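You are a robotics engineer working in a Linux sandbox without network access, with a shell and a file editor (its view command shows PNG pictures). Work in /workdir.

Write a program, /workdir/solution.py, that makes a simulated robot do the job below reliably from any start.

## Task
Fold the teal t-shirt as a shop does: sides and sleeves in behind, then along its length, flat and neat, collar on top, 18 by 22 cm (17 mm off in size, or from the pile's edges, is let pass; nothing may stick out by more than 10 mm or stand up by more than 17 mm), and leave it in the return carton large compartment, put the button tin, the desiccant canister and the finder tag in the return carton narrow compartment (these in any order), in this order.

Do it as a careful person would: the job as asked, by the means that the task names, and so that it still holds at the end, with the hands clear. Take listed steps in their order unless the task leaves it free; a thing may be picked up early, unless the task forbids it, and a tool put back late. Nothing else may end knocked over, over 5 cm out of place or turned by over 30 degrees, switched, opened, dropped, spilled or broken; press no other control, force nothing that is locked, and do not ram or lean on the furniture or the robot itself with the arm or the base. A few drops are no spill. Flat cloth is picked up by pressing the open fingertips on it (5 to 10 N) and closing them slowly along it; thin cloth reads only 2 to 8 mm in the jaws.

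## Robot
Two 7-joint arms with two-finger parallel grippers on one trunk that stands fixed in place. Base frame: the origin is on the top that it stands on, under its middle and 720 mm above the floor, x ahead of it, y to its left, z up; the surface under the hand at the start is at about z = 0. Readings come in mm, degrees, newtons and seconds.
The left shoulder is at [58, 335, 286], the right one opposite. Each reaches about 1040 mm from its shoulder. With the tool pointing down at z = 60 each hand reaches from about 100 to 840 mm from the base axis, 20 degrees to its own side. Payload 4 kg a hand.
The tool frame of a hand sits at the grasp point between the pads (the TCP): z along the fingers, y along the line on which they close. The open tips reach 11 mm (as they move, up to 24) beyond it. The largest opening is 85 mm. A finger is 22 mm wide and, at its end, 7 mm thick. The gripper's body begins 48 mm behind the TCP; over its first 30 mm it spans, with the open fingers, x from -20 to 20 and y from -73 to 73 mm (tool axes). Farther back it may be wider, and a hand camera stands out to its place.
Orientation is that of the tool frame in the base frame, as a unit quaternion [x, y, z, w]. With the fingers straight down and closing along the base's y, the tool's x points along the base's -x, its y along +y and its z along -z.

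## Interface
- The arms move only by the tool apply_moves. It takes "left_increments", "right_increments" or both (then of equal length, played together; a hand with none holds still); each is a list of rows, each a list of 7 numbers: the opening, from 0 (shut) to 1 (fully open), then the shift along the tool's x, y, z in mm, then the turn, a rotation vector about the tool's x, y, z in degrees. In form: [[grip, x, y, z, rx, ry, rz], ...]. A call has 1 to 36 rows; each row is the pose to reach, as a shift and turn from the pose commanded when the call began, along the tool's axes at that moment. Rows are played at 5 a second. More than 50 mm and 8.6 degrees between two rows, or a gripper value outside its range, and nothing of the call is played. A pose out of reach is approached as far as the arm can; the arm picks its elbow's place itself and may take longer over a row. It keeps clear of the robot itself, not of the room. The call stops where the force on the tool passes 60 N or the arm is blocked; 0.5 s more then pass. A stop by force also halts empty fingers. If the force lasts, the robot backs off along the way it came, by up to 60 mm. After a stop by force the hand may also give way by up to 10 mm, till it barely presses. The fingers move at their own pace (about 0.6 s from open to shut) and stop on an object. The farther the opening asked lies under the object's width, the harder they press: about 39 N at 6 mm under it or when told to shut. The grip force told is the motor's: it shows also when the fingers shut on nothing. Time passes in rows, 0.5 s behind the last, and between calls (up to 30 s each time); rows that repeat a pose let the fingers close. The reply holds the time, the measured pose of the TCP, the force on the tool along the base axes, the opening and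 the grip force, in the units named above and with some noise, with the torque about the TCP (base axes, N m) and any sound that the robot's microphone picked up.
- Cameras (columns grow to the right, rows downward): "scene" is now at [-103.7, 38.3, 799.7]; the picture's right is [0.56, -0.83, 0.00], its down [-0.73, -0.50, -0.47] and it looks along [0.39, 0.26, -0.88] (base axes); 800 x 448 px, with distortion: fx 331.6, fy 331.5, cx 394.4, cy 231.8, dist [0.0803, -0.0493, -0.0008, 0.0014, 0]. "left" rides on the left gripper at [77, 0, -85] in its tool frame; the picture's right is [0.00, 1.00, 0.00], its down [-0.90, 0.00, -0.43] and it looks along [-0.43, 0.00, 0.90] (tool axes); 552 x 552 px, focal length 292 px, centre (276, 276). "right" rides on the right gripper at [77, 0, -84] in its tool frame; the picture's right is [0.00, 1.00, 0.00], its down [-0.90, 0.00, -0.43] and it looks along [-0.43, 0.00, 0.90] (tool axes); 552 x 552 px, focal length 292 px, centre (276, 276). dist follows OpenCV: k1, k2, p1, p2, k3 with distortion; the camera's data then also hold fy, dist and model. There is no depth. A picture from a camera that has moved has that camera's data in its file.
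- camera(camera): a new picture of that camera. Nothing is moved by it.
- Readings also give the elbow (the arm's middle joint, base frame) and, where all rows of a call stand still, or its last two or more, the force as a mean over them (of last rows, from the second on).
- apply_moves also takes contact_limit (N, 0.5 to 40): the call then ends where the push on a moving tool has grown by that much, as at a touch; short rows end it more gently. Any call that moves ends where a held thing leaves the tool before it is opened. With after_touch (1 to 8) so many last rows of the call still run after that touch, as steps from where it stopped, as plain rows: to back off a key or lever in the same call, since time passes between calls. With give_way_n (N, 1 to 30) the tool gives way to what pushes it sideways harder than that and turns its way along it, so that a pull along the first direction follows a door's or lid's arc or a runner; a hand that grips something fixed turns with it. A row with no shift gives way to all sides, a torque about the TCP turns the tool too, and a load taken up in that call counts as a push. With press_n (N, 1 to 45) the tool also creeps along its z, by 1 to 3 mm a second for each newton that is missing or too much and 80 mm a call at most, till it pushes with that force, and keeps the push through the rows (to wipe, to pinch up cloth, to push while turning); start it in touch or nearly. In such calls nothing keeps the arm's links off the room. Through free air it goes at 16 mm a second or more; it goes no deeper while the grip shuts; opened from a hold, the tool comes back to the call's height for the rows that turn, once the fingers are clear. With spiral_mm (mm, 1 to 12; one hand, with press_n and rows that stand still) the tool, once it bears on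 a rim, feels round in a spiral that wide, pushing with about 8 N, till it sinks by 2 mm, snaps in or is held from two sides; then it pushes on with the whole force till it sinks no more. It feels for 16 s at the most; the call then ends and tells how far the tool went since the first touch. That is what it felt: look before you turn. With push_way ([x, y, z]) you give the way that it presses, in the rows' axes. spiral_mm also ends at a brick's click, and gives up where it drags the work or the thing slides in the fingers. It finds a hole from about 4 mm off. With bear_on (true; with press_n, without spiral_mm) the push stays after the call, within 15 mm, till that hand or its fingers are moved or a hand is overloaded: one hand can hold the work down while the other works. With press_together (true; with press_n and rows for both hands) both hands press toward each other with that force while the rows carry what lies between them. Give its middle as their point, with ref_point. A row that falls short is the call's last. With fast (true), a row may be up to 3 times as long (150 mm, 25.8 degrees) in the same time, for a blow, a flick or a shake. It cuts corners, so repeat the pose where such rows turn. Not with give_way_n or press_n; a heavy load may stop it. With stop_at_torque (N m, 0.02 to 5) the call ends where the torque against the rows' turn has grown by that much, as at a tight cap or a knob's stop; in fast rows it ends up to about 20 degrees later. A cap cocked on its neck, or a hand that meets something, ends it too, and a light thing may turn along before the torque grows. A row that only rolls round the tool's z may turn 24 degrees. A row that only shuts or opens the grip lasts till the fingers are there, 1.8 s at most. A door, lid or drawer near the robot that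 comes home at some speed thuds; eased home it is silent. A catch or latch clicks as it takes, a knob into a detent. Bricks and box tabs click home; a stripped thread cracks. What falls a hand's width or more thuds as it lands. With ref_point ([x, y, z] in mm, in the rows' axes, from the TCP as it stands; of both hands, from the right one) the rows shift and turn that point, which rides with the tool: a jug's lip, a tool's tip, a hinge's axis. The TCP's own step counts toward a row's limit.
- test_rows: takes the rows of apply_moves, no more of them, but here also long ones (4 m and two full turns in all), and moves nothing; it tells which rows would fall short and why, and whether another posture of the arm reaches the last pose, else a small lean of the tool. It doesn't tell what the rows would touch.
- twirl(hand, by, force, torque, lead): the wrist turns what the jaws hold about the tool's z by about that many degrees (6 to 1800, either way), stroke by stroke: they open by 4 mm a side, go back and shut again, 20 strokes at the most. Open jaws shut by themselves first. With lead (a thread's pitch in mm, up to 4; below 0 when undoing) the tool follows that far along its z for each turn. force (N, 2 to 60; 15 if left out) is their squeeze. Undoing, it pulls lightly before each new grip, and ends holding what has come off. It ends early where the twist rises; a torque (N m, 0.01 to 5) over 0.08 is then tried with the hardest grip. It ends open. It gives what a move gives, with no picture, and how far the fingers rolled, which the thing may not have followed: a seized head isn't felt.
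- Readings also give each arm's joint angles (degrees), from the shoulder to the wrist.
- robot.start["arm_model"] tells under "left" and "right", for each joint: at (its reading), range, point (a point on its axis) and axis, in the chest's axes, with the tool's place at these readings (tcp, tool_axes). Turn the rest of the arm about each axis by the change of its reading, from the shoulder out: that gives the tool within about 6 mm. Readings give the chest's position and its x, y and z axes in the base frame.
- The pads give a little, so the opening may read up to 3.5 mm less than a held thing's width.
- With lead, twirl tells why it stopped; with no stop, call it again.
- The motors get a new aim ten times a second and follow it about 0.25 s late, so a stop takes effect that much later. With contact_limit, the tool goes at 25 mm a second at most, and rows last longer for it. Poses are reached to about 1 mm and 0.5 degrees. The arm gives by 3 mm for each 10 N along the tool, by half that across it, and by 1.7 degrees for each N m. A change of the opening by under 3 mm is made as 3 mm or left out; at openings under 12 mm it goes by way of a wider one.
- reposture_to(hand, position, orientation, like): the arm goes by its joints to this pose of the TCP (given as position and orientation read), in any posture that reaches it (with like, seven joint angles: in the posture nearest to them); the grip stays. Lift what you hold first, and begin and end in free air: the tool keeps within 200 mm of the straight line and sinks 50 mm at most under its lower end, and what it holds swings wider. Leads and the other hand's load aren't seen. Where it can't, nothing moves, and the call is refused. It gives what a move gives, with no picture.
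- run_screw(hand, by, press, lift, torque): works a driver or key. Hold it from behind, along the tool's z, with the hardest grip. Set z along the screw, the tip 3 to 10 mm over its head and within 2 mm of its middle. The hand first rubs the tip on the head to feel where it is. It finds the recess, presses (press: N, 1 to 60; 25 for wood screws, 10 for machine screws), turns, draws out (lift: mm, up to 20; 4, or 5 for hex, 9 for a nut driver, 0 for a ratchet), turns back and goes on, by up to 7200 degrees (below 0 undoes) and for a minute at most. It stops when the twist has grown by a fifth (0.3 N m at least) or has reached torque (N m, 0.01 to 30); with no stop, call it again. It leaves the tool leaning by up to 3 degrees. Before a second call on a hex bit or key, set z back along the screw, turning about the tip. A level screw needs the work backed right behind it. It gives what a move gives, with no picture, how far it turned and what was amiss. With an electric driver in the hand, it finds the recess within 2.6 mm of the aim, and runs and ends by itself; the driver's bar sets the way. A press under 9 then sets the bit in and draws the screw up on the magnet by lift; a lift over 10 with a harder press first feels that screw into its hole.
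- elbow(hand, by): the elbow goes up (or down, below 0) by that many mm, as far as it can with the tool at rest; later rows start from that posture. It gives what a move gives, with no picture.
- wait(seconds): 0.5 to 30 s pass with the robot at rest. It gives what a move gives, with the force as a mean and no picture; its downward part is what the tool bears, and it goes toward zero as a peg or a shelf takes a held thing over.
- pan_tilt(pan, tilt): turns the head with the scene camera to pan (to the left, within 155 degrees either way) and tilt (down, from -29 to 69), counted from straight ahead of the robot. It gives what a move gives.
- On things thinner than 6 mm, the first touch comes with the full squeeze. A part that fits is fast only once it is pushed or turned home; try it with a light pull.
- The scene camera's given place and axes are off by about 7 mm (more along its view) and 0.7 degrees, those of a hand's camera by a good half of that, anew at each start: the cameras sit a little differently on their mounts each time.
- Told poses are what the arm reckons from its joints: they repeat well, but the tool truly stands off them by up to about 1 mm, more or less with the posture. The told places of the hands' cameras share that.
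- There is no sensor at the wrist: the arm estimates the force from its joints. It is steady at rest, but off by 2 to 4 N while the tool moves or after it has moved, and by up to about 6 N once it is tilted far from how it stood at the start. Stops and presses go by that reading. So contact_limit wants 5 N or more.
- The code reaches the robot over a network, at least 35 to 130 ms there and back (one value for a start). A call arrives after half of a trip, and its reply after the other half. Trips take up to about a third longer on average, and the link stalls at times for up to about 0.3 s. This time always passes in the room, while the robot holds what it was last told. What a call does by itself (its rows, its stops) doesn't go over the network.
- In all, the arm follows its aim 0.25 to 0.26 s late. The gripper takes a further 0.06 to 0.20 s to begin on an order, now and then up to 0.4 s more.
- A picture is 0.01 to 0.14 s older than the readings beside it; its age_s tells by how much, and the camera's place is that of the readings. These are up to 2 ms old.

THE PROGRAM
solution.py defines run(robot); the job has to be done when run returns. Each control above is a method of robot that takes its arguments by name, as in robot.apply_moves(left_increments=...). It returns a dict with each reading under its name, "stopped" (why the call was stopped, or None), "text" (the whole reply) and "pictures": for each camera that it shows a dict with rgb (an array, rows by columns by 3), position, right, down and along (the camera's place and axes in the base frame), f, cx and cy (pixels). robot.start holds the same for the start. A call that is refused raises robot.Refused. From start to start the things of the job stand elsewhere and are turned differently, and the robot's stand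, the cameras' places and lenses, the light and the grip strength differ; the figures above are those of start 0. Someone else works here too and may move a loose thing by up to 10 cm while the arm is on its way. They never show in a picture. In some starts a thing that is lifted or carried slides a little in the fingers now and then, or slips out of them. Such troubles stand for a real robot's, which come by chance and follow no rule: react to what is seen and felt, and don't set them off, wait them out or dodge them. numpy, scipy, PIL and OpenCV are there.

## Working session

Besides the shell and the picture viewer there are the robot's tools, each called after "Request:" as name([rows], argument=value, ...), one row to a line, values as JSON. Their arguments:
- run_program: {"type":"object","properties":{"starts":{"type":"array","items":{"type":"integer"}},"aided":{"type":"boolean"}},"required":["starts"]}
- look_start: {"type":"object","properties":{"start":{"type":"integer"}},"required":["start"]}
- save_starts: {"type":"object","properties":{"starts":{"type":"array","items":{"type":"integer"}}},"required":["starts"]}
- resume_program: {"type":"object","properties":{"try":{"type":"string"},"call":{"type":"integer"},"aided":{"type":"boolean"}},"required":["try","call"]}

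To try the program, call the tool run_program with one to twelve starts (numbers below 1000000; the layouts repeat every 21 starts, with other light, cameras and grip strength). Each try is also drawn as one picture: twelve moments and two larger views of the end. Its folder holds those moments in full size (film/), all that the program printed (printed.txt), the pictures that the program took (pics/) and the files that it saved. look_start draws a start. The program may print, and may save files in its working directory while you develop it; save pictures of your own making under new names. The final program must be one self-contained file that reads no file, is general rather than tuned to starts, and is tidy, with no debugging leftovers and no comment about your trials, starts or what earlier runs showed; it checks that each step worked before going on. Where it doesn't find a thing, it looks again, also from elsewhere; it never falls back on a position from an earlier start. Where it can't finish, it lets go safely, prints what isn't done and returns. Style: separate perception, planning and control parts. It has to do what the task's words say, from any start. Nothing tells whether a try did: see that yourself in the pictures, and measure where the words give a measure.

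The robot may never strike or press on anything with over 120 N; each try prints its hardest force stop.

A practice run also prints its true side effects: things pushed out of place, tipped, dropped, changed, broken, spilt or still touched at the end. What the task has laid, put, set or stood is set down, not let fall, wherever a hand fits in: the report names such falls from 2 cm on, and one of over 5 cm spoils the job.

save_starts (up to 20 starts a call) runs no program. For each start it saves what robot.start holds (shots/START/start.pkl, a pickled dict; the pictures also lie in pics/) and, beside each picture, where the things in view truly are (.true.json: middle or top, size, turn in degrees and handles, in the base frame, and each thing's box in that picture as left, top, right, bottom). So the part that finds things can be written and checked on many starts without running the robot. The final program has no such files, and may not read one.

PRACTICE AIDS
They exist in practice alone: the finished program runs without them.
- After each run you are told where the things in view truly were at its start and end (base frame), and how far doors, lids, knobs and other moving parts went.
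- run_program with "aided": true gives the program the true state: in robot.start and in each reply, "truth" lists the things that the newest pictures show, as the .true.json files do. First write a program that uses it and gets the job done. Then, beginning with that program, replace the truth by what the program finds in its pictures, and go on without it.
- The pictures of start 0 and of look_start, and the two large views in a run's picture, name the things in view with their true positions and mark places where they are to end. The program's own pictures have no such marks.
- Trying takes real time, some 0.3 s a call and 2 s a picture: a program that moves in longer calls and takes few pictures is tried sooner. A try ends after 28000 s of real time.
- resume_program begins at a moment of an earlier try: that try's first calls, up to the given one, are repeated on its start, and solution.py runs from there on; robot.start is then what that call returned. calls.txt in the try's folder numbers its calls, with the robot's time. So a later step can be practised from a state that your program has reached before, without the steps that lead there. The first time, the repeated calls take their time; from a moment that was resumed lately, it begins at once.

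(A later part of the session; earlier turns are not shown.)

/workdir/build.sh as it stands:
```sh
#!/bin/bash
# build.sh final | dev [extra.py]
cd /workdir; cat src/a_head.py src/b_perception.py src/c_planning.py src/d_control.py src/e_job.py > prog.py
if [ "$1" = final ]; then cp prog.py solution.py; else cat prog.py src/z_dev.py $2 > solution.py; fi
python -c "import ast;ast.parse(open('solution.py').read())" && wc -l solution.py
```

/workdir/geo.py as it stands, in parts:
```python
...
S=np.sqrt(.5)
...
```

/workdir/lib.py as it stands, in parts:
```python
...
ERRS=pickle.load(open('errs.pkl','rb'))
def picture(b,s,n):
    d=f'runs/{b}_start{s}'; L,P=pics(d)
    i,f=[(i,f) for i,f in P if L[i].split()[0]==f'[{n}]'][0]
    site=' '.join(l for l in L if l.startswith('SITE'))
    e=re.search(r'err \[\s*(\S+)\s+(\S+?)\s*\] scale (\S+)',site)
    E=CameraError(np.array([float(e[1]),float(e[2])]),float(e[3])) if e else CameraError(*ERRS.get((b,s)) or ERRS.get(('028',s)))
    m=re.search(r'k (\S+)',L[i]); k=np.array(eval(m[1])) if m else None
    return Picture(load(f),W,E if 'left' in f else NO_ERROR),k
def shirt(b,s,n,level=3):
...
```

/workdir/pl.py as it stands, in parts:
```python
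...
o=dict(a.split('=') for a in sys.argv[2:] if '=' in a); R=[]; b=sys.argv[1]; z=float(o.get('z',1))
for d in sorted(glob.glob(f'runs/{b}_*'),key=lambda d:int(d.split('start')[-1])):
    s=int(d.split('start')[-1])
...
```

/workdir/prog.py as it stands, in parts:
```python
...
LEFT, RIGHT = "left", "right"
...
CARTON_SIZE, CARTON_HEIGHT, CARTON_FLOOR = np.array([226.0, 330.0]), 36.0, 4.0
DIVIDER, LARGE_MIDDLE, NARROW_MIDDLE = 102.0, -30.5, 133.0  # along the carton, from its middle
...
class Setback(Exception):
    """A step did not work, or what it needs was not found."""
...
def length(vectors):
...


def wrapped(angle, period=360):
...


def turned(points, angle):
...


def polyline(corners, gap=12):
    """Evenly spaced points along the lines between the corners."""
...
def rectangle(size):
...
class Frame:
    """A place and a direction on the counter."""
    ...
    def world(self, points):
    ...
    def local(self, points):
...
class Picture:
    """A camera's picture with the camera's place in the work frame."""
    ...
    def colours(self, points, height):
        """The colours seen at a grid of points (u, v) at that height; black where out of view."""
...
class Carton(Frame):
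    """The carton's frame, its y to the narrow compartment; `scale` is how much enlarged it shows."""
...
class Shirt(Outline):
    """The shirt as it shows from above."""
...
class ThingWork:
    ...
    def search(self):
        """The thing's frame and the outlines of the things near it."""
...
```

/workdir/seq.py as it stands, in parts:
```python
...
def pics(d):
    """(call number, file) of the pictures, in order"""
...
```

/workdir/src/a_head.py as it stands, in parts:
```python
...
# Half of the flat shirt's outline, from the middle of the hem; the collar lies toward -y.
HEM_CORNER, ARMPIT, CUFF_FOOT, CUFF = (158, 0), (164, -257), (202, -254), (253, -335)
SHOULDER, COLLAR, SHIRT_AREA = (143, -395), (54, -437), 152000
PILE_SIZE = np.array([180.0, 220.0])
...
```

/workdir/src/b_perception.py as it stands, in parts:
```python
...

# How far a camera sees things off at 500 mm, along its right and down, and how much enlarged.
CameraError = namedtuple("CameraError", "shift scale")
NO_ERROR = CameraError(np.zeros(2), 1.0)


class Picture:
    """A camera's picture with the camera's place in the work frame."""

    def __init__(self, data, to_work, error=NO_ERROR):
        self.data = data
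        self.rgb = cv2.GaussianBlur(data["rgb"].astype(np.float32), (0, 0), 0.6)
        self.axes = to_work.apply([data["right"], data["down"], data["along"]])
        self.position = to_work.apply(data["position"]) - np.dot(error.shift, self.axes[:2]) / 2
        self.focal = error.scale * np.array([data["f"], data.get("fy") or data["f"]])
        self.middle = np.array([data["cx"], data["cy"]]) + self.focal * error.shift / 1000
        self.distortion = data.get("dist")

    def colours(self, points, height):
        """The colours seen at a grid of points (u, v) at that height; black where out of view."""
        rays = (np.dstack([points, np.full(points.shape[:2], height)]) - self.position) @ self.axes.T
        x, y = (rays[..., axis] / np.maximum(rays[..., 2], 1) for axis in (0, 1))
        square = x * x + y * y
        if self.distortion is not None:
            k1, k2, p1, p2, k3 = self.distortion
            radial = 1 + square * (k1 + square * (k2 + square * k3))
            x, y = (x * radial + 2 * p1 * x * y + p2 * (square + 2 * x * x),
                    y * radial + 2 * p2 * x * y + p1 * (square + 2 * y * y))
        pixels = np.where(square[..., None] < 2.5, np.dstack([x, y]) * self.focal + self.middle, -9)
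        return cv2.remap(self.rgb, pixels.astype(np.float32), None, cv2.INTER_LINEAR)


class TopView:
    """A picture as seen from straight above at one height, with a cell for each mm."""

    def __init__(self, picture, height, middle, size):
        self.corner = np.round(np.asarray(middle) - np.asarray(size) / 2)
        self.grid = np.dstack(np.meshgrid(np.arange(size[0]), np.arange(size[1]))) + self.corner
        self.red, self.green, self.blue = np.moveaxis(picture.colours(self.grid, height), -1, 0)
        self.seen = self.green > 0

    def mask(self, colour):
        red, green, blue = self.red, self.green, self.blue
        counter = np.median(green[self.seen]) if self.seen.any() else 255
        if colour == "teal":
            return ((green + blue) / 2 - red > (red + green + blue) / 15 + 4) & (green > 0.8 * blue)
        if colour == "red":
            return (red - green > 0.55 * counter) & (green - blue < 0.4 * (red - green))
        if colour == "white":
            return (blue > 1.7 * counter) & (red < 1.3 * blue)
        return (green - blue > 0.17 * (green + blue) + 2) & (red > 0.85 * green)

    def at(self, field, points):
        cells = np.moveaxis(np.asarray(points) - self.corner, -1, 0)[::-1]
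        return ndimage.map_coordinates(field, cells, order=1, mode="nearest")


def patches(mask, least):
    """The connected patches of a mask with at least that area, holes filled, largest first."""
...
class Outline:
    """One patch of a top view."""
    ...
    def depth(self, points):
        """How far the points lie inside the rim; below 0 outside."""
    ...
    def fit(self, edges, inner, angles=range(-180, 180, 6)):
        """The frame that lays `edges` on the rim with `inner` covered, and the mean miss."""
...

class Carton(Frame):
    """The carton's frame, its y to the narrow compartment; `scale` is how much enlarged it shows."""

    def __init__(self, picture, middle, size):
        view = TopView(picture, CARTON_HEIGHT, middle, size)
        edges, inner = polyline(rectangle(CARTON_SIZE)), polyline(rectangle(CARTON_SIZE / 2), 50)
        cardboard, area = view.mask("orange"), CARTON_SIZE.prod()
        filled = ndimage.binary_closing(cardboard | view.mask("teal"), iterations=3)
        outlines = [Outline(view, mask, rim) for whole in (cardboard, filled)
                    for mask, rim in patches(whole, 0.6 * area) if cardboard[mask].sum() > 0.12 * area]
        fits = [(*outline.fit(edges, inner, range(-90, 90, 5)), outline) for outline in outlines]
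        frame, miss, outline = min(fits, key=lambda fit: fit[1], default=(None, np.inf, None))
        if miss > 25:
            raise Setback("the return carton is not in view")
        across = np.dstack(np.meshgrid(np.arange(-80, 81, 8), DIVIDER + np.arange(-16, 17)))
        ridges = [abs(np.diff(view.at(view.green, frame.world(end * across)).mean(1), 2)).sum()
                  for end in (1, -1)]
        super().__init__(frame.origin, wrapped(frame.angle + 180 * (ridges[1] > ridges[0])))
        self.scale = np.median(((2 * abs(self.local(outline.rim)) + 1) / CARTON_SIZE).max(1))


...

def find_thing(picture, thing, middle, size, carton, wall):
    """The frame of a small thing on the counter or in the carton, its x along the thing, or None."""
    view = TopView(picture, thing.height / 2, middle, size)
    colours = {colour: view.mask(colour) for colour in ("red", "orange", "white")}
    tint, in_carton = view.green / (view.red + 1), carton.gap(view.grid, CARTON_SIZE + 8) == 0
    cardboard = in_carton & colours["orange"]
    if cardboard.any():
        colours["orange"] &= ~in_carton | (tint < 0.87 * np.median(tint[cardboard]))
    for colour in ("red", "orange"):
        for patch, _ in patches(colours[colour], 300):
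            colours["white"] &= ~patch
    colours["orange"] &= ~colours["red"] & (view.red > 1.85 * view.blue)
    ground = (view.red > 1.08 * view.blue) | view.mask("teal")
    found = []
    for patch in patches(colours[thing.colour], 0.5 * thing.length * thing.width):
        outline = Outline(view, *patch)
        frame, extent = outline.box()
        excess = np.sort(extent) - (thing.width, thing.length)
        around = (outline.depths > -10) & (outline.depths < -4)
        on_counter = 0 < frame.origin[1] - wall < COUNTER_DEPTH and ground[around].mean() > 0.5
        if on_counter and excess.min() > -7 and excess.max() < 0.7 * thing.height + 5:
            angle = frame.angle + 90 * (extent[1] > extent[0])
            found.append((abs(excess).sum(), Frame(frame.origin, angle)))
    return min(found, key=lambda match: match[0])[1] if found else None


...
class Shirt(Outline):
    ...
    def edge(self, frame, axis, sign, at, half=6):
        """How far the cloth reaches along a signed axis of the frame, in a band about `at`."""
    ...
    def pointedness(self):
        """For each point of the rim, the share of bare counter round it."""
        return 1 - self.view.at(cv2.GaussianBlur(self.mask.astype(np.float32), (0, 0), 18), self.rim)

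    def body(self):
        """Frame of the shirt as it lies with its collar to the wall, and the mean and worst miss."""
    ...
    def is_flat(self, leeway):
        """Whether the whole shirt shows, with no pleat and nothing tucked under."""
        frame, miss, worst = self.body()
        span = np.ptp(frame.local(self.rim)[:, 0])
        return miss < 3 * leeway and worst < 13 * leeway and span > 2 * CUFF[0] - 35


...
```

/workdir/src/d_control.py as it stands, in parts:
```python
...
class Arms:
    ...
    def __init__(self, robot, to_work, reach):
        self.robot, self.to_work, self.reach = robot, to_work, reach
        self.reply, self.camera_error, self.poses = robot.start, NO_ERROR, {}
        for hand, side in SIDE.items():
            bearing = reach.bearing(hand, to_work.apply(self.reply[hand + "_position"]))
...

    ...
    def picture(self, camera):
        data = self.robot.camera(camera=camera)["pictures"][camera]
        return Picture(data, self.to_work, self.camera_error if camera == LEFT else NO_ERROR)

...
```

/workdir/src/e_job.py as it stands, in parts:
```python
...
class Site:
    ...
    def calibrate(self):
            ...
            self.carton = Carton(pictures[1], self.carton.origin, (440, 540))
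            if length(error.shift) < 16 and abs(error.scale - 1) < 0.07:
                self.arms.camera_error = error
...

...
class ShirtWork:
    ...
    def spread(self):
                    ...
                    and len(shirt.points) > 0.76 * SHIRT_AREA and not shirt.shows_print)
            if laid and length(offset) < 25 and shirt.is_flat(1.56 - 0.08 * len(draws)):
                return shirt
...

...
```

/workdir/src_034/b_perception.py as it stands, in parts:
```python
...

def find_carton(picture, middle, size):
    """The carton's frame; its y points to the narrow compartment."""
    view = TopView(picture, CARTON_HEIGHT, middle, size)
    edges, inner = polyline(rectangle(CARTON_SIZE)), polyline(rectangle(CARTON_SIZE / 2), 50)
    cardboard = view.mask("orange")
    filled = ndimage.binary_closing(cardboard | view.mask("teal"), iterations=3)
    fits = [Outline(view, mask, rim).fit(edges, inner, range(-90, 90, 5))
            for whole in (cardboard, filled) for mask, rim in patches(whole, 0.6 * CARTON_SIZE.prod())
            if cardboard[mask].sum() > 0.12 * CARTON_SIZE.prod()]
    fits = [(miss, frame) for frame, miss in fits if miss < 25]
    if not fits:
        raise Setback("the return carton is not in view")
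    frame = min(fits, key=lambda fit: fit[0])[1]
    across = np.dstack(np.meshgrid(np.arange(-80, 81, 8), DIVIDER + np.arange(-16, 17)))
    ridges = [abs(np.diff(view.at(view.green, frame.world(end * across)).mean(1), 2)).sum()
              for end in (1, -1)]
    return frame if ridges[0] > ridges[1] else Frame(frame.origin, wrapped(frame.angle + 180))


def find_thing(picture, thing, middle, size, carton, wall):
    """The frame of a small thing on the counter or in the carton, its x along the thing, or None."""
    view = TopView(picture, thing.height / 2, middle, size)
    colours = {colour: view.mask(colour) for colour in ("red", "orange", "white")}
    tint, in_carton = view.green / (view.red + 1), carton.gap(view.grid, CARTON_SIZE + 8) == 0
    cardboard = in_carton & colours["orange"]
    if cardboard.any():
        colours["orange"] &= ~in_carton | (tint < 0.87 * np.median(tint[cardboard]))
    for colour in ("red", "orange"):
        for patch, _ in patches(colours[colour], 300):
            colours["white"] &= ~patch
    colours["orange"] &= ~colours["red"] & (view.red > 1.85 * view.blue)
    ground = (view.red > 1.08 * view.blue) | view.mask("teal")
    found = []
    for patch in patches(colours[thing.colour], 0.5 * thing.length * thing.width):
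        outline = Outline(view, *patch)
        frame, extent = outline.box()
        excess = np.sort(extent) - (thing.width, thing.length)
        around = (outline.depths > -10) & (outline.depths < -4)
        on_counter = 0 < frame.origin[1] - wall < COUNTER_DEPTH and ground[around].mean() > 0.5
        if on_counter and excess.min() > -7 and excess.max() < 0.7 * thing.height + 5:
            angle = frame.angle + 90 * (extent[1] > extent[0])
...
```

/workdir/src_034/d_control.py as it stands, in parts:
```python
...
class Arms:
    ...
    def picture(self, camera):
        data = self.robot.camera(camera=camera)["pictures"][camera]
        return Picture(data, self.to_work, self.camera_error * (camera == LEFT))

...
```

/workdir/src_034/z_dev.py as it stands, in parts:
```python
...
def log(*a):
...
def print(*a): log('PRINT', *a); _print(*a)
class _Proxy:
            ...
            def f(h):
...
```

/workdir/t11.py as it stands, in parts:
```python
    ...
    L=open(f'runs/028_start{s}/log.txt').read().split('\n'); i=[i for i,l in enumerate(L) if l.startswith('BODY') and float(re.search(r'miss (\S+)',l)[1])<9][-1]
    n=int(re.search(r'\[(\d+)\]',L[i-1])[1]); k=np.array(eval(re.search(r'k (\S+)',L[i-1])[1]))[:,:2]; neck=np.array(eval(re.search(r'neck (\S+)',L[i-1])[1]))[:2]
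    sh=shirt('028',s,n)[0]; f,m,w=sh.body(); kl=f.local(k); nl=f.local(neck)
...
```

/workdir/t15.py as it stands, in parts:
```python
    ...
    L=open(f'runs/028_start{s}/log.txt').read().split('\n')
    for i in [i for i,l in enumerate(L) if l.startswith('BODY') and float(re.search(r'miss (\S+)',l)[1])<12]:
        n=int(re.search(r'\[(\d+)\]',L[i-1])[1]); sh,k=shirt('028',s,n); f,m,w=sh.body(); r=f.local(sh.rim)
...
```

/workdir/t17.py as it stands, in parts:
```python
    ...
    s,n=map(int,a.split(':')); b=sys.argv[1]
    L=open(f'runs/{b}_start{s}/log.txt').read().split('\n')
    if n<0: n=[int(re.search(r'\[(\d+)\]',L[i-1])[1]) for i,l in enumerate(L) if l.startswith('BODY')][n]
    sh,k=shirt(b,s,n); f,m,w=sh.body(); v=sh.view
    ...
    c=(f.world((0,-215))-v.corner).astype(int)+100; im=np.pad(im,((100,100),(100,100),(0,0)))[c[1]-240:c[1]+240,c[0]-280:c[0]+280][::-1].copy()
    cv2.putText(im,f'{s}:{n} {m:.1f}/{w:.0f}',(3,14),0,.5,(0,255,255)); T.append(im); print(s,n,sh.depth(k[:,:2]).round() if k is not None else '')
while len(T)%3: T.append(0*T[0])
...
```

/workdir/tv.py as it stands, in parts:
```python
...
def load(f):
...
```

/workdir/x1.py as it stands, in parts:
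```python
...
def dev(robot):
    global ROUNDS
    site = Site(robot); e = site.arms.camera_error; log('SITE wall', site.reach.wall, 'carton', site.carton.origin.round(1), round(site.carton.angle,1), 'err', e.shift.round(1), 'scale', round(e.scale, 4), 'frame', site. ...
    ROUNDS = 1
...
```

View /workdir/view/a.png

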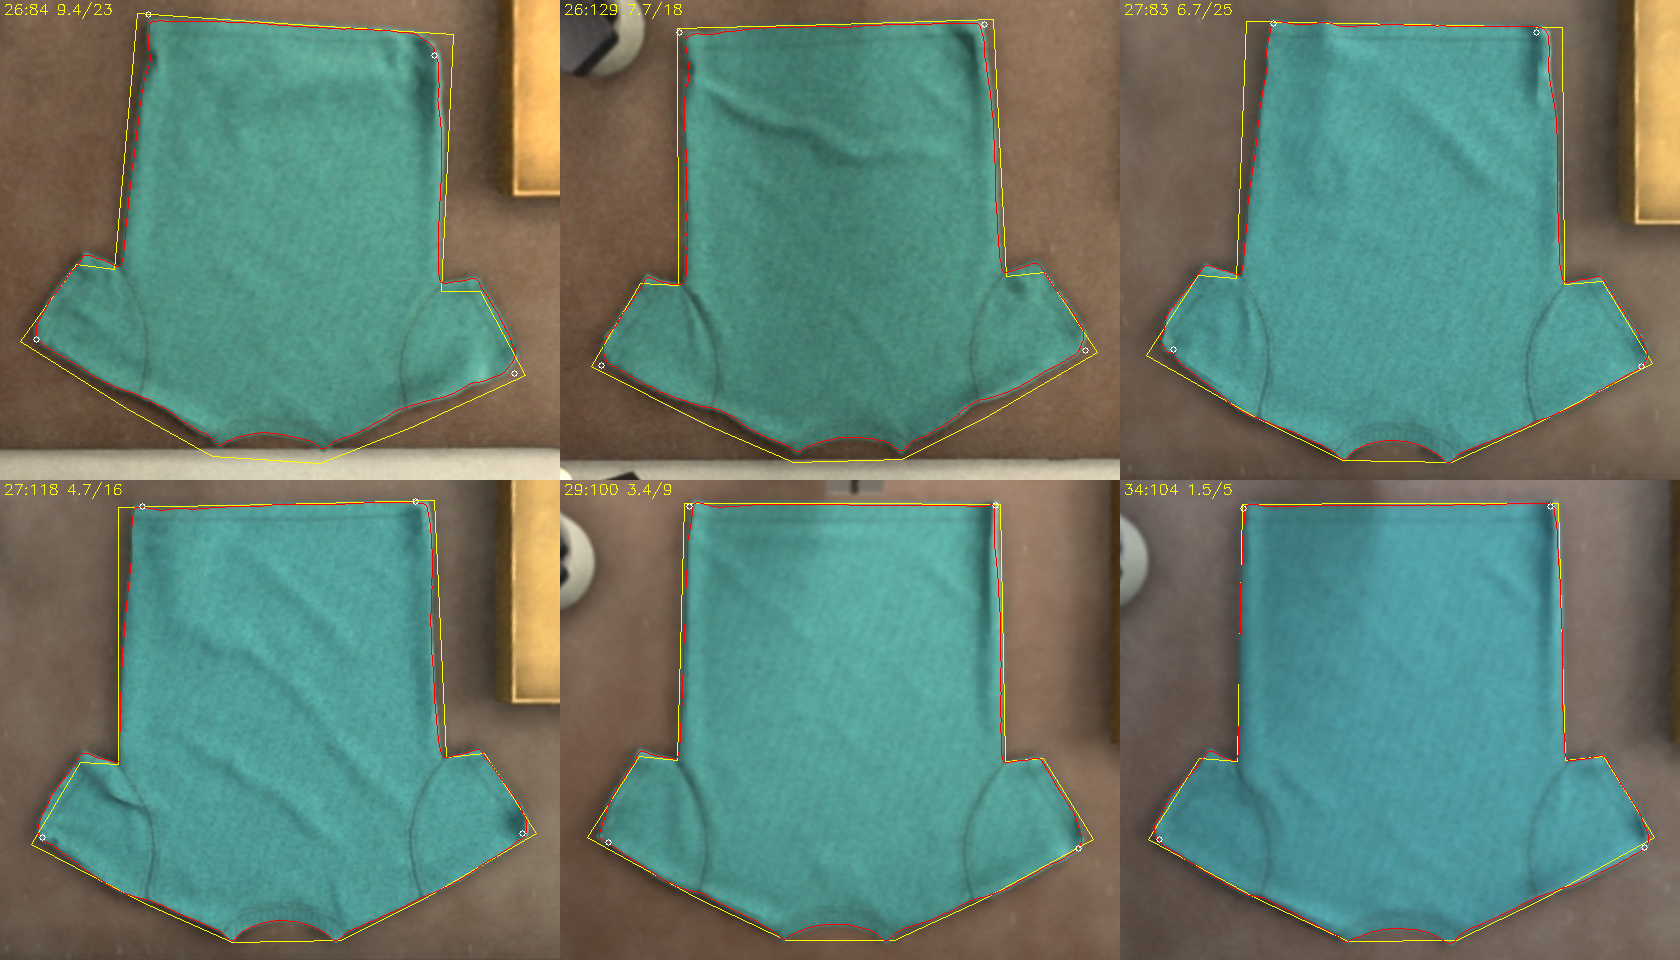

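```bash
cd /workdir && python - <<'E'
p='src/b_perception.py'; s=open(p).read()
s=s.replace('''            return ((green + blue) / 2 - red > (red + green + blue) / 15 + 4) & (green > 0.8 * blue)
''','''            tint = (green + blue) / 2 - red
            return trimmed((tint > (red + green + blue) / 15 + 4) & (green > 0.8 * blue), tint)
''')
s=s.replace('''class TopView:''','''def blurred(field, width):
    return cv2.GaussianBlur(field.astype(np.float32), (0, 0), width)


def trimmed(mask, tint):
    """The mask with its edge where the tint is halfway between that inside and that outside."""
    core, ground = ndimage.binary_erosion(mask, iterations=3), ~ndimage.binary_dilation(mask, iterations=7)
    inside, outside = (blurred(tint * part, 7) / (blurred(part, 7) + 1e-9) for part in (core, ground))
    return core | (ndimage.binary_dilation(core, iterations=12) & ~ground & (2 * tint > inside + outside))


class TopView:''')
s=s.replace("cv2.GaussianBlur(self.mask.astype(np.float32), (0, 0), 18)","blurred(self.mask, 18)")
s=s.replace('cv2.GaussianBlur(data["rgb"].astype(np.float32), (0, 0), 0.6)','blurred(data["rgb"], 0.6)')
open(p,'w').write(s)
E
./build.sh dev x1.py
cat > t18.py <<'E'
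import glob,re,numpy as np,cv2,prog as S
from lib import *
R=[]
for b in ('028','035'):
  for d in sorted(glob.glob(f'runs/{b}_*'),key=lambda d:int(d.split('start')[-1])):
    s=int(d.split('start')[-1]); L=open(d+'/log.txt').read().split('\n'); D=[]; M=[]
    for i in [i for i,l in enumerate(L) if l.startswith('BODY') and float(re.search(r'miss (\S+)',l)[1])<12]:
        n=int(re.search(r'\[(\d+)\]',L[i-1])[1]); sh,k=shirt(b,s,n); f,m,w=sh.body(); p=picture(b,s,n)[0]
        neck=np.array(eval(re.search(r'neck (\S+)',L[i-1])[1]))[:2]
        D.append([sh.edge(f,1,1,0)-sh.edge(f,1,-1,0,2)-(f.local(k[:2,:2])[:,1].mean()-f.local(neck)[1]), sh.depth(neck[None])[0], sh.edge(f,0,1,-225)-sh.edge(f,0,-1,-225), np.mean([sh.edge(f,1,1,x)-sh.edge(f,1,-1,x,12) for x in (54,-54)])]); M.append(f'{m:.1f}/{w:.0f}')
    if D: print(s,'sc %.3f'%(p.focal[0]/292.3),np.median(D,0).round(1),np.max(D,0)[2:].round(),' '.join(M)); R.append([p.focal[0]/292.3,*np.median(D,0)])
R=np.array(R); print([np.polyfit(R[:,0],R[:,j],1)[0].round(0) for j in (1,3,4)], R.mean(0).round(1), R.std(0).round(1))
E
python t18.py
```

```text
1355 solution.py
1 sc 0.997 [  7.2  -2.8 324.1 433.2] [328. 436.] 6.1/23 5.7/21 6.4/22 4.1/17 3.4/16 2.9/15 2.6/12
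3 sc 1.000 [  2.2  -3.  321.6 434.1] [325. 439.] 7.6/26 6.4/26 5.5/25 3.4/13 3.3/13 3.5/13 3.1/8 2.9/7
4 sc 0.999 [  8.3   1.  324.9 439.1] [327. 443.] 7.5/34 2.4/7 2.4/8 1.6/7 1.9/7 1.5/8 1.3/7 1.3/5
5 sc 0.982 [ 3.000e-01 -1.000e+00  3.260e+02  4.352e+02] [354. 438.] 5.5/21 5.2/22 3.4/11 4.0/13 2.7/10 3.0/11 2.5/9 2.1/9
6 sc 0.983 [  7.5   1.  321.1 437.1] [327. 440.] 4.9/14 3.3/10 3.6/12 3.2/9 2.5/7 2.4/7 2.4/7 2.4/7
7 sc 1.001 [  0.7  -2.4 321.3 435.6] [323. 437.] 4.5/13 4.2/12 3.5/11 3.5/11 3.5/11 4.6/12 3.4/11 3.4/11
14 sc 1.012 [ 21.4  -2.  326.1 436. ] [371. 443.] 9.7/43 4.8/20 4.2/18 4.4/16 3.2/17 3.1/15
15 sc 1.008 [  6.4   2.  325.7 439.5] [327. 444.] 1.5/10 2.1/10 1.4/6 1.7/8
17 sc 0.988 [ -1.    2.  324.3 435.8] [327. 438.] 7.1/19 5.2/15 4.0/13 3.3/12 2.9/8 3.0/10 2.4/10 2.8/10
18 sc 1.015 [  2.8  -1.2 321.1 436.5] [323. 439.] 3.2/9 2.9/7 2.5/8 1.9/6
19 sc 1.009 [-2.000e-01 -2.000e+00  3.242e+02  4.334e+02] [327. 440.] 7.8/33 5.3/15 4.9/19 3.0/10 2.4/5 2.3/8 1.6/6
20 sc 1.011 [  5.5  -2.9 321.7 436.9] [323. 442.] 3.3/10 2.6/8 2.4/9 1.8/8
24 sc 1.000 [  1.3   0.  325.5 433.3] [349. 437.] 5.4/13 5.2/15 3.2/10 2.9/13
25 sc 1.013 [  2.3   1.  324.1 436.4] [326. 438.] 2.7/10 2.4/9 2.5/7 1.6/5
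26 sc 0.997 [  4.5  -5.  317.9 425.2] [359. 429.] 8.7/30 9.6/29 8.4/26 8.0/22 8.0/19 8.1/22 7.8/24 7.0/18 7.4/22 6.4/15
27 sc 0.994 [  0.5   1.  319.3 432.7] [323. 436.] 11.4/33 9.8/34 7.7/30 7.2/20 7.3/22 6.5/23 6.1/22 5.5/17 5.6/14 4.5/15
29 sc 1.011 [  2.3  -2.  322.1 435.6] [325. 439.] 3.2/12 3.3/12 3.1/8 2.8/7 2.5/8 2.4/7 2.8/11 2.3/8
30 sc 0.995 [  1.8  -2.  319.5 434.2] [322. 438.] 3.4/10 3.6/11 3.0/7 2.7/5
31 sc 1.007 [  8.4  -2.  321.6 435.7] [323. 439.] 5.4/20 4.5/19 4.1/14 3.3/11
32 sc 1.004 [  8.3  -1.  322.8 441. ] [326. 446.] 6.7/26 4.3/25 4.5/24 4.4/20 3.2/13 3.9/13 3.2/17 2.9/14
33 sc 0.992 [  3.   -2.8 323.9 434.9] [325. 438.] 3.4/13 3.1/12 2.7/6 2.0/5
34 sc 0.987 [  1.5  -3.  324.6 434.4] [328. 439.] 5.4/24 5.6/24 4.9/20 3.9/15 2.1/6 1.9/6 2.4/7 1.5/4
35 sc 1.005 [ -0.9   0.  323.2 430.7] [325. 432.] 7.0/24 3.6/11 3.1/10 3.4/9
[np.float64(139.0), np.float64(5.0), np.float64(57.0)] [  1.    4.1  -1.2 322.9 435.1] [0.  4.8 1.8 2.2 3.1]
```

```bash
cd /workdir && cat > t19.py <<'E'
import glob,re,numpy as np,cv2,prog as S
from lib import *
from scipy import ndimage
def gsize(p,c,mode):
    out=[]
    for ax in (0,1):
        w=0
        for sg in (1,-1):
            t=np.arange(-12,12.01,.25); a=np.linspace(-.4,.4,60)*S.CARTON_SIZE[1-ax]; g=np.dstack(np.meshgrid(sg*(S.CARTON_SIZE[ax]/2+t),a)); g=g if ax==0 else g[...,::-1]
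            col=np.median(p.colours(c.world(g),36),0); y=col[:,0]+col[:,1]-2*col[:,2] if mode!=2 else col.sum(1)
            y=ndimage.gaussian_filter1d(y,3)
            w+=S.CARTON_SIZE[ax]/2+(t[np.argmin(np.gradient(y))] if mode==0 else t[np.argmax(y*(abs(t+1)<7))]+1.5)
        out.append(w)
    return np.sum(out)/S.CARTON_SIZE.sum()
R=[]
for b in ('028','035'):
  for d in sorted(glob.glob(f'runs/{b}_*'),key=lambda d:int(d.split('start')[-1])):
    s=int(d.split('start')[-1]); L,P=pics(d)
    fs=[f for i,f in P if 'left' in f]; ps=[S.Picture(load(f),W) for f in fs[:2]]; cs=[S.Carton(p,(650,-20),(640,640)) for p in ps]
    est=[np.mean([c.scale for c in cs])]+[np.mean([gsize(p,c,m) for p,c in zip(ps,cs)]) for m in (0,1,2)]
    # truth-based scale from the true corner points of the flat shirt
    best=[]
    for i,f in P:
        if i+1<len(L) and L[i+1].startswith('BODY') and float(re.search(r'miss (\S+)',L[i+1])[1])<10:
            sh=S.Shirt(S.Picture(load(f),W),3,(455,-100),(1100,760)); fr=sh.body()[0]; k=np.array(eval(re.search(r'k (\S+)',L[i])[1]))[:,:2]; neck=np.array(eval(re.search(r'neck (\S+)',L[i])[1]))[:2]
            kl=fr.local(k); ln=np.mean([sh.edge(fr,1,1,x-np.sign(x)*18,3) for x in kl[:2,0]])-sh.edge(fr,1,-1,fr.local(neck)[0],1)
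            best.append([ln/(kl[:2,1].mean()-fr.local(neck)[1]),(sh.edge(fr,0,1,-215)-sh.edge(fr,0,-1,-215))/322])
    if best: R.append([s,*est,*np.median(best,0)]); print(np.round(R[-1],3))
R=np.array(R); np.save('sc.npy',R); R=R[R[:,0]!=14]; y=R[:,5:].mean(1)
for j in (1,2,3,4):
    a=np.polyfit(R[:,j],y,1); print(j,'mean',R[:,j].mean().round(4),'slope',a[0].round(2),'res',np.std(y-np.polyval(a,R[:,j])).round(4))
E
python t19.py
```

```text
[1.    0.995 0.993 0.98  0.988 1.017 0.999]
[3.    1.    0.999 0.985 0.992 1.01  0.996]
[4.    0.999 1.004 0.991 1.    1.013 1.002]
[5.    0.975 0.982 0.971 0.979 0.991 0.994]
[6.    0.976 0.982 0.97  0.978 0.995 0.977]
[7.    1.001 1.    0.988 0.997 1.007 1.   ]
[14.     1.018  1.022  1.006  1.013  1.058  1.017]
[15.     1.011  1.016  1.002  1.01   1.018  1.016]
[17.     0.983  0.985  0.974  0.981  0.991  0.995]
[18.     1.022  1.015  1.002  1.009  1.013  1.009]
[19.     1.014  1.011  0.993  1.001  1.01   1.013]
[20.     1.016  1.015  1.002  1.01   1.023  1.009]
[24.     0.999  1.003  0.993  0.999  1.006  1.006]
[25.     1.019  1.019  1.003  1.01   1.009  1.019]
[26.     0.996  0.983  0.971  0.977  1.007  0.985]
[27.     0.991  0.988  0.978  0.985  1.003  0.982]
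[29.     1.016  1.009  0.994  1.001  1.011  1.007]
[30.     0.992  0.998  0.984  0.993  0.999  0.986]
[31.     1.01   1.012  0.998  1.007  1.024  1.001]
[32.     1.005  0.999  0.984  0.993  1.014  0.999]
[33.     0.988  0.991  0.977  0.984  0.996  0.996]
[34.     0.982  0.995  0.98   0.988  0.998  0.996]
[35.     1.008  1.009  0.994  1.002  1.015  1.008]
1 mean 0.9999 slope 0.58 res 0.004
2 mean 1.0004 slope 0.69 res 0.0036
3 mean 0.9869 slope 0.75 res 0.0037
4 mean 0.9946 slope 0.73 res 0.0038
```

```bash
cd /workdir && python - <<'E'
p='src/b_perception.py'; s=open(p).read()
s=s.replace('''# How far a camera sees things off at 500 mm, along its right and down, and how much enlarged.
CameraError = namedtuple("CameraError", "shift scale")
NO_ERROR = CameraError(np.zeros(2), 1.0)


''','')
a=s.index('class Picture:'); b=s.index('        self.distortion =')
s=s[:a]+'''class Picture:
    """A camera's picture with the camera's place in the work frame.

    `error` is how far the camera sees things off at 500 mm, along its right, down and view.
    """

    def __init__(self, data, to_work, error=np.zeros(3)):
        self.data, self.rgb = data, blurred(data["rgb"], 0.6)
        self.axes = to_work.apply([data["right"], data["down"], data["along"]])
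        self.position = to_work.apply(data["position"]) - (error * (0.5, 0.5, 1)) @ self.axes
        self.focal = np.array([data["f"], data.get("fy") or data["f"]])
        self.middle = np.array([data["cx"], data["cy"]]) + self.focal * error[:2] / 1000
'''+s[b:]
a=s.index('class Carton(Frame)'); b=s.index('def find_thing')
s=s[:a]+'''def find_carton(picture, middle, size):
    """The carton's frame; its y points to the narrow compartment."""
    view = TopView(picture, CARTON_HEIGHT, middle, size)
    edges, inner = polyline(rectangle(CARTON_SIZE)), polyline(rectangle(CARTON_SIZE / 2), 50)
    cardboard, area = view.mask("orange"), CARTON_SIZE.prod()
    filled = ndimage.binary_closing(cardboard | view.mask("teal"), iterations=3)
    fits = [Outline(view, mask, rim).fit(edges, inner, range(-90, 90, 5))
            for whole in (cardboard, filled) for mask, rim in patches(whole, 0.6 * area)
            if cardboard[mask].sum() > 0.12 * area]
    frame, miss = min(fits, key=lambda fit: fit[1], default=(None, np.inf))
    if miss > 25:
        raise Setback("the return carton is not in view")
    across = np.dstack(np.meshgrid(np.arange(-80, 81, 8), DIVIDER + np.arange(-16, 17)))
    ridges = [abs(np.diff(view.at(view.green, frame.world(end * across)).mean(1), 2)).sum()
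              for end in (1, -1)]
    return frame if ridges[0] > ridges[1] else Frame(frame.origin, wrapped(frame.angle + 180))


def carton_scale(picture, carton):
    """How much enlarged the carton shows; its sides are where the cardboard's colour drops most."""
    steps, excess = np.arange(-12, 12, 0.25), 0
    for turn, (across, along) in zip((0, 90, 180, 270), 2 * [CARTON_SIZE, CARTON_SIZE[::-1]]):
        side = turned(np.dstack(np.meshgrid(across / 2 + steps, np.linspace(-0.4, 0.4, 60) * along)), turn)
        tint = np.median(picture.colours(carton.world(side), CARTON_HEIGHT), 0) @ (1, 1, -2)
        excess += steps[ndimage.gaussian_filter1d(tint, 3, order=1).argmin()]
    return 1 + excess / CARTON_SIZE.sum()


def find_camera_error(pictures, to_work, place):
    """The camera's error, from the carton's size and place in two opposite views."""
    distance = pictures[1].position[2] - CARTON_HEIGHT
    scale = np.mean([carton_scale(picture, find_carton(picture, place, (440, 540))) for picture in pictures])
    error = np.array([0, 0, distance * (1 / scale - 1)])
    first, second = (find_carton(Picture(picture.data, to_work, error), place, (440, 540))
                     for picture in pictures)
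    error[:2] = pictures[1].axes[:2, :2] @ (second.origin - first.origin) * 250 / distance
    return error


'''+s[b:]
# helpers first
a=s.index('def blurred'); b=s.index('class TopView'); h=s[a:b]; s=s[:a]+s[b:]
s=s.replace('class Picture:',h+'class Picture:',1)
open(p,'w').write(s)
p='src/d_control.py'; s=open(p).read()
s=s.replace("robot.start, NO_ERROR, {}","robot.start, np.zeros(3), {}").replace("self.camera_error if camera == LEFT else NO_ERROR)","self.camera_error * (camera == LEFT))")
open(p,'w').write(s)
p='src/e_job.py'; s=open(p).read()
s=s.replace(" Carton("," find_carton(").replace("if length(error.shift) < 16 and abs(error.scale - 1) < 0.07:","if length(error / (16, 16, 32)) < 1:")
open(p,'w').write(s)
s=open('x1.py').read().replace("'err', e.shift.round(1), 'scale', round(e.scale, 4),","'err3', e.round(1),"); open('x1.py','w').write(s)
s=open('lib.py').read()
a=s.index("    e=re.search"); b=s.index("    m=re.search(r'k")
s=s[:a]+'''    e=re.search(r'err3 \\[\\s*(\\S+)\\s+(\\S+)\\s+(\\S+?)\\s*\\]',site)
    E=np.array(e.groups(),float) if e else ERRS.get((b,s),ERRS.get(('028',s),np.zeros(3)))
'''+s[b:]
s=s.replace("E if 'left' in f else NO_ERROR","E*('left' in f)"); open('lib.py','w').write(s)
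E
./build.sh dev x1.py
cat > t14.py <<'E'
import glob,re,numpy as np,cv2,prog as S,json,pickle
from lib import W
from tv import load
from seq import pics
out={}
for b in ('028','035'):
  for d in sorted(glob.glob(f'runs/{b}_*')):
    s=int(d.split('start')[-1]); L,P=pics(d)
    fs=[f for i,f in P if 'left' in f][:2]
    ps=[S.Picture(load(f),W) for f in fs]
    E=S.find_camera_error(ps,W,S.find_carton(ps[0],(650,-20),(640,640)).origin); out[b,s]=E
    p2=[S.Picture(load(f),W,E) for f in fs]; c2=[S.find_carton(p,(650,-20),(640,640)) for p in p2]
    print(b,s,E.round(1),'after',(c2[1].origin-c2[0].origin).round(1),[round(S.carton_scale(p,c),3) for p,c in zip(p2,c2)],c2[1].origin.round(1))
pickle.dump(out,open('errs.pkl','wb'))
E
python t14.py | sed 's/np.float64//g'; python t18.py
```

```text
1358 solution.py
028 1 [ 0.  -3.9  3.6] after [-0.  -0.4] [(1.003), (1.002)] [682.5 -18.2]
028 14 [ -1.3   1.7 -10. ] after [-0.   0.8] [(0.997), (0.999)] [683.1 -16.5]
028 15 [ 3.7 -1.6 -7.4] after [ 0.2 -0.5] [(1.004), (1.0)] [684.9 -18.8]
028 17 [-1.   1.6  7.2] after [0.  0.5] [(0.999), (0.999)] [683.9 -18.8]
028 18 [-3.4 -1.1 -6.9] after [-0.1 -0.2] [(1.001), (1.002)] [685.1 -16.9]
028 19 [-0.6  0.  -5. ] after [-0.1  0. ] [(1.0), (1.001)] [684.5 -17.7]
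028 20 [ 1.1  2.  -6.9] after [0.1 0.1] [(0.999), (1.0)] [684.5 -18.6]
028 3 [ 3.7 -0.6  0.3] after [0.3 0. ] [(1.002), (0.999)] [682.7 -17.2]
028 4 [-0.7 -4.4 -1.8] after [ 0.  -0.5] [(1.003), (1.004)] [682. -18.]
028 5 [-0.8  1.4  8.3] after [ 0.1 -0.6] [(0.999), (1.0)] [684.3 -19.2]
028 6 [-2.4 -8.2  8.6] after [-0.1 -0.8] [(1.004), (1.005)] [684.2 -19.3]
028 7 [ 3.3  5.1 -0.1] after [0.1 1. ] [(0.996), (0.996)] [583.6 -17.4]
035 24 [-5.9  4.2 -1.2] after [-0.4  0.4] [(0.996), (0.998)] [684.2 -19.1]
035 25 [ 1.   2.  -8.5] after [0.1 0.3] [(1.0), (0.999)] [684.8 -19.1]
035 26 [4.3 4.  8.2] after [0.3 0.3] [(0.995), (0.999)] [684.3 -18.8]
035 27 [ 4.4 -1.3  5.6] after [ 0.1 -0.5] [(1.001), (1.0)] [684.8 -19.4]
035 28 [ 2.5 -4.3 -7.7] after [ 0.4 -0.3] [(1.004), (1.004)] [583.7 -18.3]
035 29 [-5.4 -2.7 -4. ] after [-0.1 -0.8] [(1.001), (1.004)] [685.7 -18.4]
035 30 [-0.2  2.   1. ] after [-0.1  0.4] [(0.998), (0.999)] [683.8 -17.5]
035 31 [ 2.   1.4 -5.5] after [-0.1  0.3] [(1.002), (1.0)] [684.9 -18.8]
035 32 [ -3.4 -10.3   0.3] after [ 0.2 -2.2] [(1.007), (1.006)] [684.5 -19.3]
035 33 [-4.6  1.5  4.3] after [-0.5  0.2] [(0.998), (0.999)] [683.6 -17.2]
035 34 [-3.   5.9  2.3] after [-0.1 -0.1] [(0.994), (0.998)] [684.8 -18. ]
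035 35 [-2.   1.6 -4.2] after [-0.1  0.2] [(1.001), (0.999)] [684.3 -18.5]
1 sc 1.000 [  8.3  -2.  325.3 435.1] [329. 438.] 5.6/23 5.1/21 5.9/21 3.6/15 2.8/15 2.3/15 2.2/11
3 sc 1.000 [  2.8  -2.9 321.6 434.3] [325. 440.] 7.5/25 6.4/25 5.4/25 3.3/14 3.2/12 3.5/13 3.0/8 2.9/7
4 sc 1.000 [  7.1  -1.  323.3 437.5] [326. 441.] 8.1/33 3.0/7 3.0/9 2.1/7 2.3/8 2.0/9 1.8/8 1.7/7
5 sc 1.000 [  0.5  -1.2 324.7 434.8] [354. 437.] 5.8/23 5.5/24 3.7/11 4.3/15 2.9/11 3.2/11 2.7/9 2.5/9
6 sc 1.000 [  7.7   0.  320.8 437.3] [325. 441.] 5.1/16 3.4/10 3.7/12 3.3/8 2.7/8 2.5/7 2.6/7 2.5/7
7 sc 1.000 [  0.5  -2.1 322.  435.6] [324. 437.] 4.3/14 4.1/11 3.4/11 3.4/11 3.4/11 4.6/12 3.3/11 3.3/11
14 sc 1.000 [ 18.5  -4.  324.1 432.8] [369. 440.] 10.8/43 5.9/22 5.3/19 4.7/19 4.2/18 3.6/17
15 sc 1.000 [  3.8   1.  324.  436. ] [325. 440.] 2.2/11 2.7/11 1.8/7 1.7/7
17 sc 1.000 [1.000e-01 2.000e+00 3.244e+02 4.373e+02] [327. 439.] 6.9/18 4.9/14 3.6/13 3.0/12 2.7/8 2.7/9 2.2/10 2.5/9
18 sc 1.000 [  3.1  -1.  321.7 436.3] [323. 439.] 3.0/8 2.7/6 2.3/9 1.7/5
19 sc 1.000 [-3.000e-01 -2.000e+00  3.242e+02  4.335e+02] [327. 440.] 7.9/33 5.4/15 4.9/19 3.0/10 2.4/5 2.4/8 1.6/6
20 sc 1.000 [  4.5  -3.5 321.1 435.7] [323. 441.] 3.6/10 2.7/9 2.7/9 1.7/8
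24 sc 1.000 [ 1.000e-01 -1.000e+00  3.250e+02  4.323e+02] [350. 436.] 5.7/15 5.6/15 3.6/10 3.2/13
25 sc 1.000 [  0.8  -1.  323.7 434.6] [325. 436.] 3.2/10 2.8/10 3.1/8 2.0/6
26 sc 1.000 [ 10.   -2.4 322.3 430.6] [363. 434.] 6.7/29 7.6/28 6.5/24 6.0/17 6.1/17 6.2/20 5.8/23 5.1/15 5.5/17 4.3/12
27 sc 1.000 [  2.4   2.  320.3 434.6] [323. 438.] 10.8/35 9.3/33 7.2/29 6.6/21 6.7/22 6.1/22 5.5/21 4.9/17 4.9/14 4.0/13
29 sc 1.000 [  3.3  -1.  322.5 436.7] [326. 439.] 2.7/12 3.1/11 2.7/8 2.4/6 2.0/7 2.0/6 2.4/10 1.9/7
30 sc 1.000 [ 4.000e-01 -2.500e+00  3.180e+02  4.336e+02] [321. 436.] 3.9/11 4.1/12 3.4/9 3.3/7
31 sc 1.000 [  6.9  -2.5 320.6 434.1] [323. 437.] 5.9/20 5.0/20 4.7/15 3.6/12
32 sc 1.000 [ 10.2   1.  324.5 442.3] [328. 448.] 6.1/25 4.4/24 4.0/24 4.1/20 3.0/12 3.9/12 3.3/15 2.6/13
33 sc 1.000 [  3.5  -2.6 323.7 435.6] [325. 439.] 3.5/13 3.0/11 2.6/6 2.0/5
34 sc 1.000 [ -1.8  -5.  322.1 431.1] [325. 435.] 6.7/25 6.8/25 6.2/21 5.0/16 3.3/9 3.1/8 3.1/10 2.7/6
35 sc 1.000 [ -2.4  -1.  323.1 429.4] [325. 430.] 7.5/26 4.2/12 3.7/10 4.0/10
[np.float64(2.0), np.float64(161.0), np.float64(217.0)] [  1.    3.9  -1.4 322.7 434.8] [0.  4.7 1.7 1.8 2.6]/workdir/t18.py:12: RankWarning: Polyfit may be poorly conditioned
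  R=np.array(R); print([np.polyfit(R[:,0],R[:,j],1)[0].round(0) for j in (1,3,4)], R.mean(0).round(1), R.std(0).round(1))
/workdir/t18.py:12: RankWarning: Polyfit may be poorly conditioned
  R=np.array(R); print([np.polyfit(R[:,0],R[:,j],1)[0].round(0) for j in (1,3,4)], R.mean(0).round(1), R.std(0).round(1))
/workdir/t18.py:12: RankWarning: Polyfit may be poorly conditioned
  R=np.array(R); print([np.polyfit(R[:,0],R[:,j],1)[0].round(0) for j in (1,3,4)], R.mean(0).round(1), R.std(0).round(1))
```

```bash
cd /workdir && python - <<'E'
p='src/a_head.py'; s=open(p).read()
s=s.replace("(143, -395), (54, -437), 152000","(143, -394), (54, -435), 152000").replace("(158, 0), (164, -257), (202, -254), (253, -335)","(158, 0), (163, -256), (201, -253), (252, -334)")
open(p,'w').write(s)
p='src/e_job.py'; s=open(p).read()
s=s.replace("shirt.is_flat(1.56 - 0.08 * len(draws))","shirt.is_flat(1 if draws else 1.9)")
open(p,'w').write(s)
p='src/b_perception.py'; s=open(p).read()
s=s.replace("miss < 3 * leeway and worst < 13 * leeway","miss < 2.8 * leeway and worst < 12 * leeway")
open(p,'w').write(s)
E
./build.sh dev x1.py
cat > sv.py <<'E'
"""sv.py batch start [a= n= k=]: the surveys of one run with the step that followed and the first pinch"""
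import sys,re,cv2,numpy as np,prog as S
from lib import *
o=dict(a.split('=') for a in sys.argv[3:]); b,s=sys.argv[1],int(sys.argv[2]); L,P=pics(f'runs/{b}_start{s}'); T=[]; r=float(o.get('r',1.7))
for i,f in P:
    if 'left' not in f or not L[i+1].startswith('BODY'): continue
    n=int(L[i].split()[0][1:-1]); p,k=picture(b,s,n); g=np.dstack(np.meshgrid(np.arange(-30,720,r),np.arange(160,-470,-r)))
    im=p.colours(g,3)[...,::-1]; im=np.clip(im*110/np.median(im[...,1]),0,255).astype(np.uint8).copy(); px=lambda q:(int((q[0]+30)/r),int((160-q[1])/r))
    if k is not None:
        for j,q in enumerate(k): cv2.circle(im,px(q),4,(0,0,255) if j<2 else (255,255,255),1)
    j=i+2
    while j<len(L) and not L[j].startswith('BODY') and 'look<survey' not in L[j]: j+=1
    nx=L[i+2:j]; m=re.search(r'lay_by_\w+|draw_out|pull_out|fold_\w+|fetch_back|too near',' '.join(nx))
    for h,c in (('L',(0,255,255)),('R',(255,0,255))):
        q=[x for l in nx if 'pinch<' in l for x in re.findall(h+r'(\[[-\d,]+\]) t\S+ l\S+ w(\S+)',l) if eval(x[0])[2]<15 and float(x[1])<12]
        if q: cv2.drawMarker(im,px(eval(q[0][0])),c,cv2.MARKER_CROSS,12,2)
    cv2.putText(im,f"{s}:{n} {m[0] if m else ''}",(3,14),0,.5,(0,255,255)); T.append(im)
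T=T[int(o.get('a',0)):int(o.get('n',12))]; k=int(o.get('k',4))
while len(T)%k: T.append(0*T[0])
cv2.imwrite('view/a.png',np.vstack([np.hstack(T[i:i+k]) for i in range(0,len(T),k)]))
E
rm -f view/a.png; python sv.py 035 28
```

```text
1358 solution.py
```

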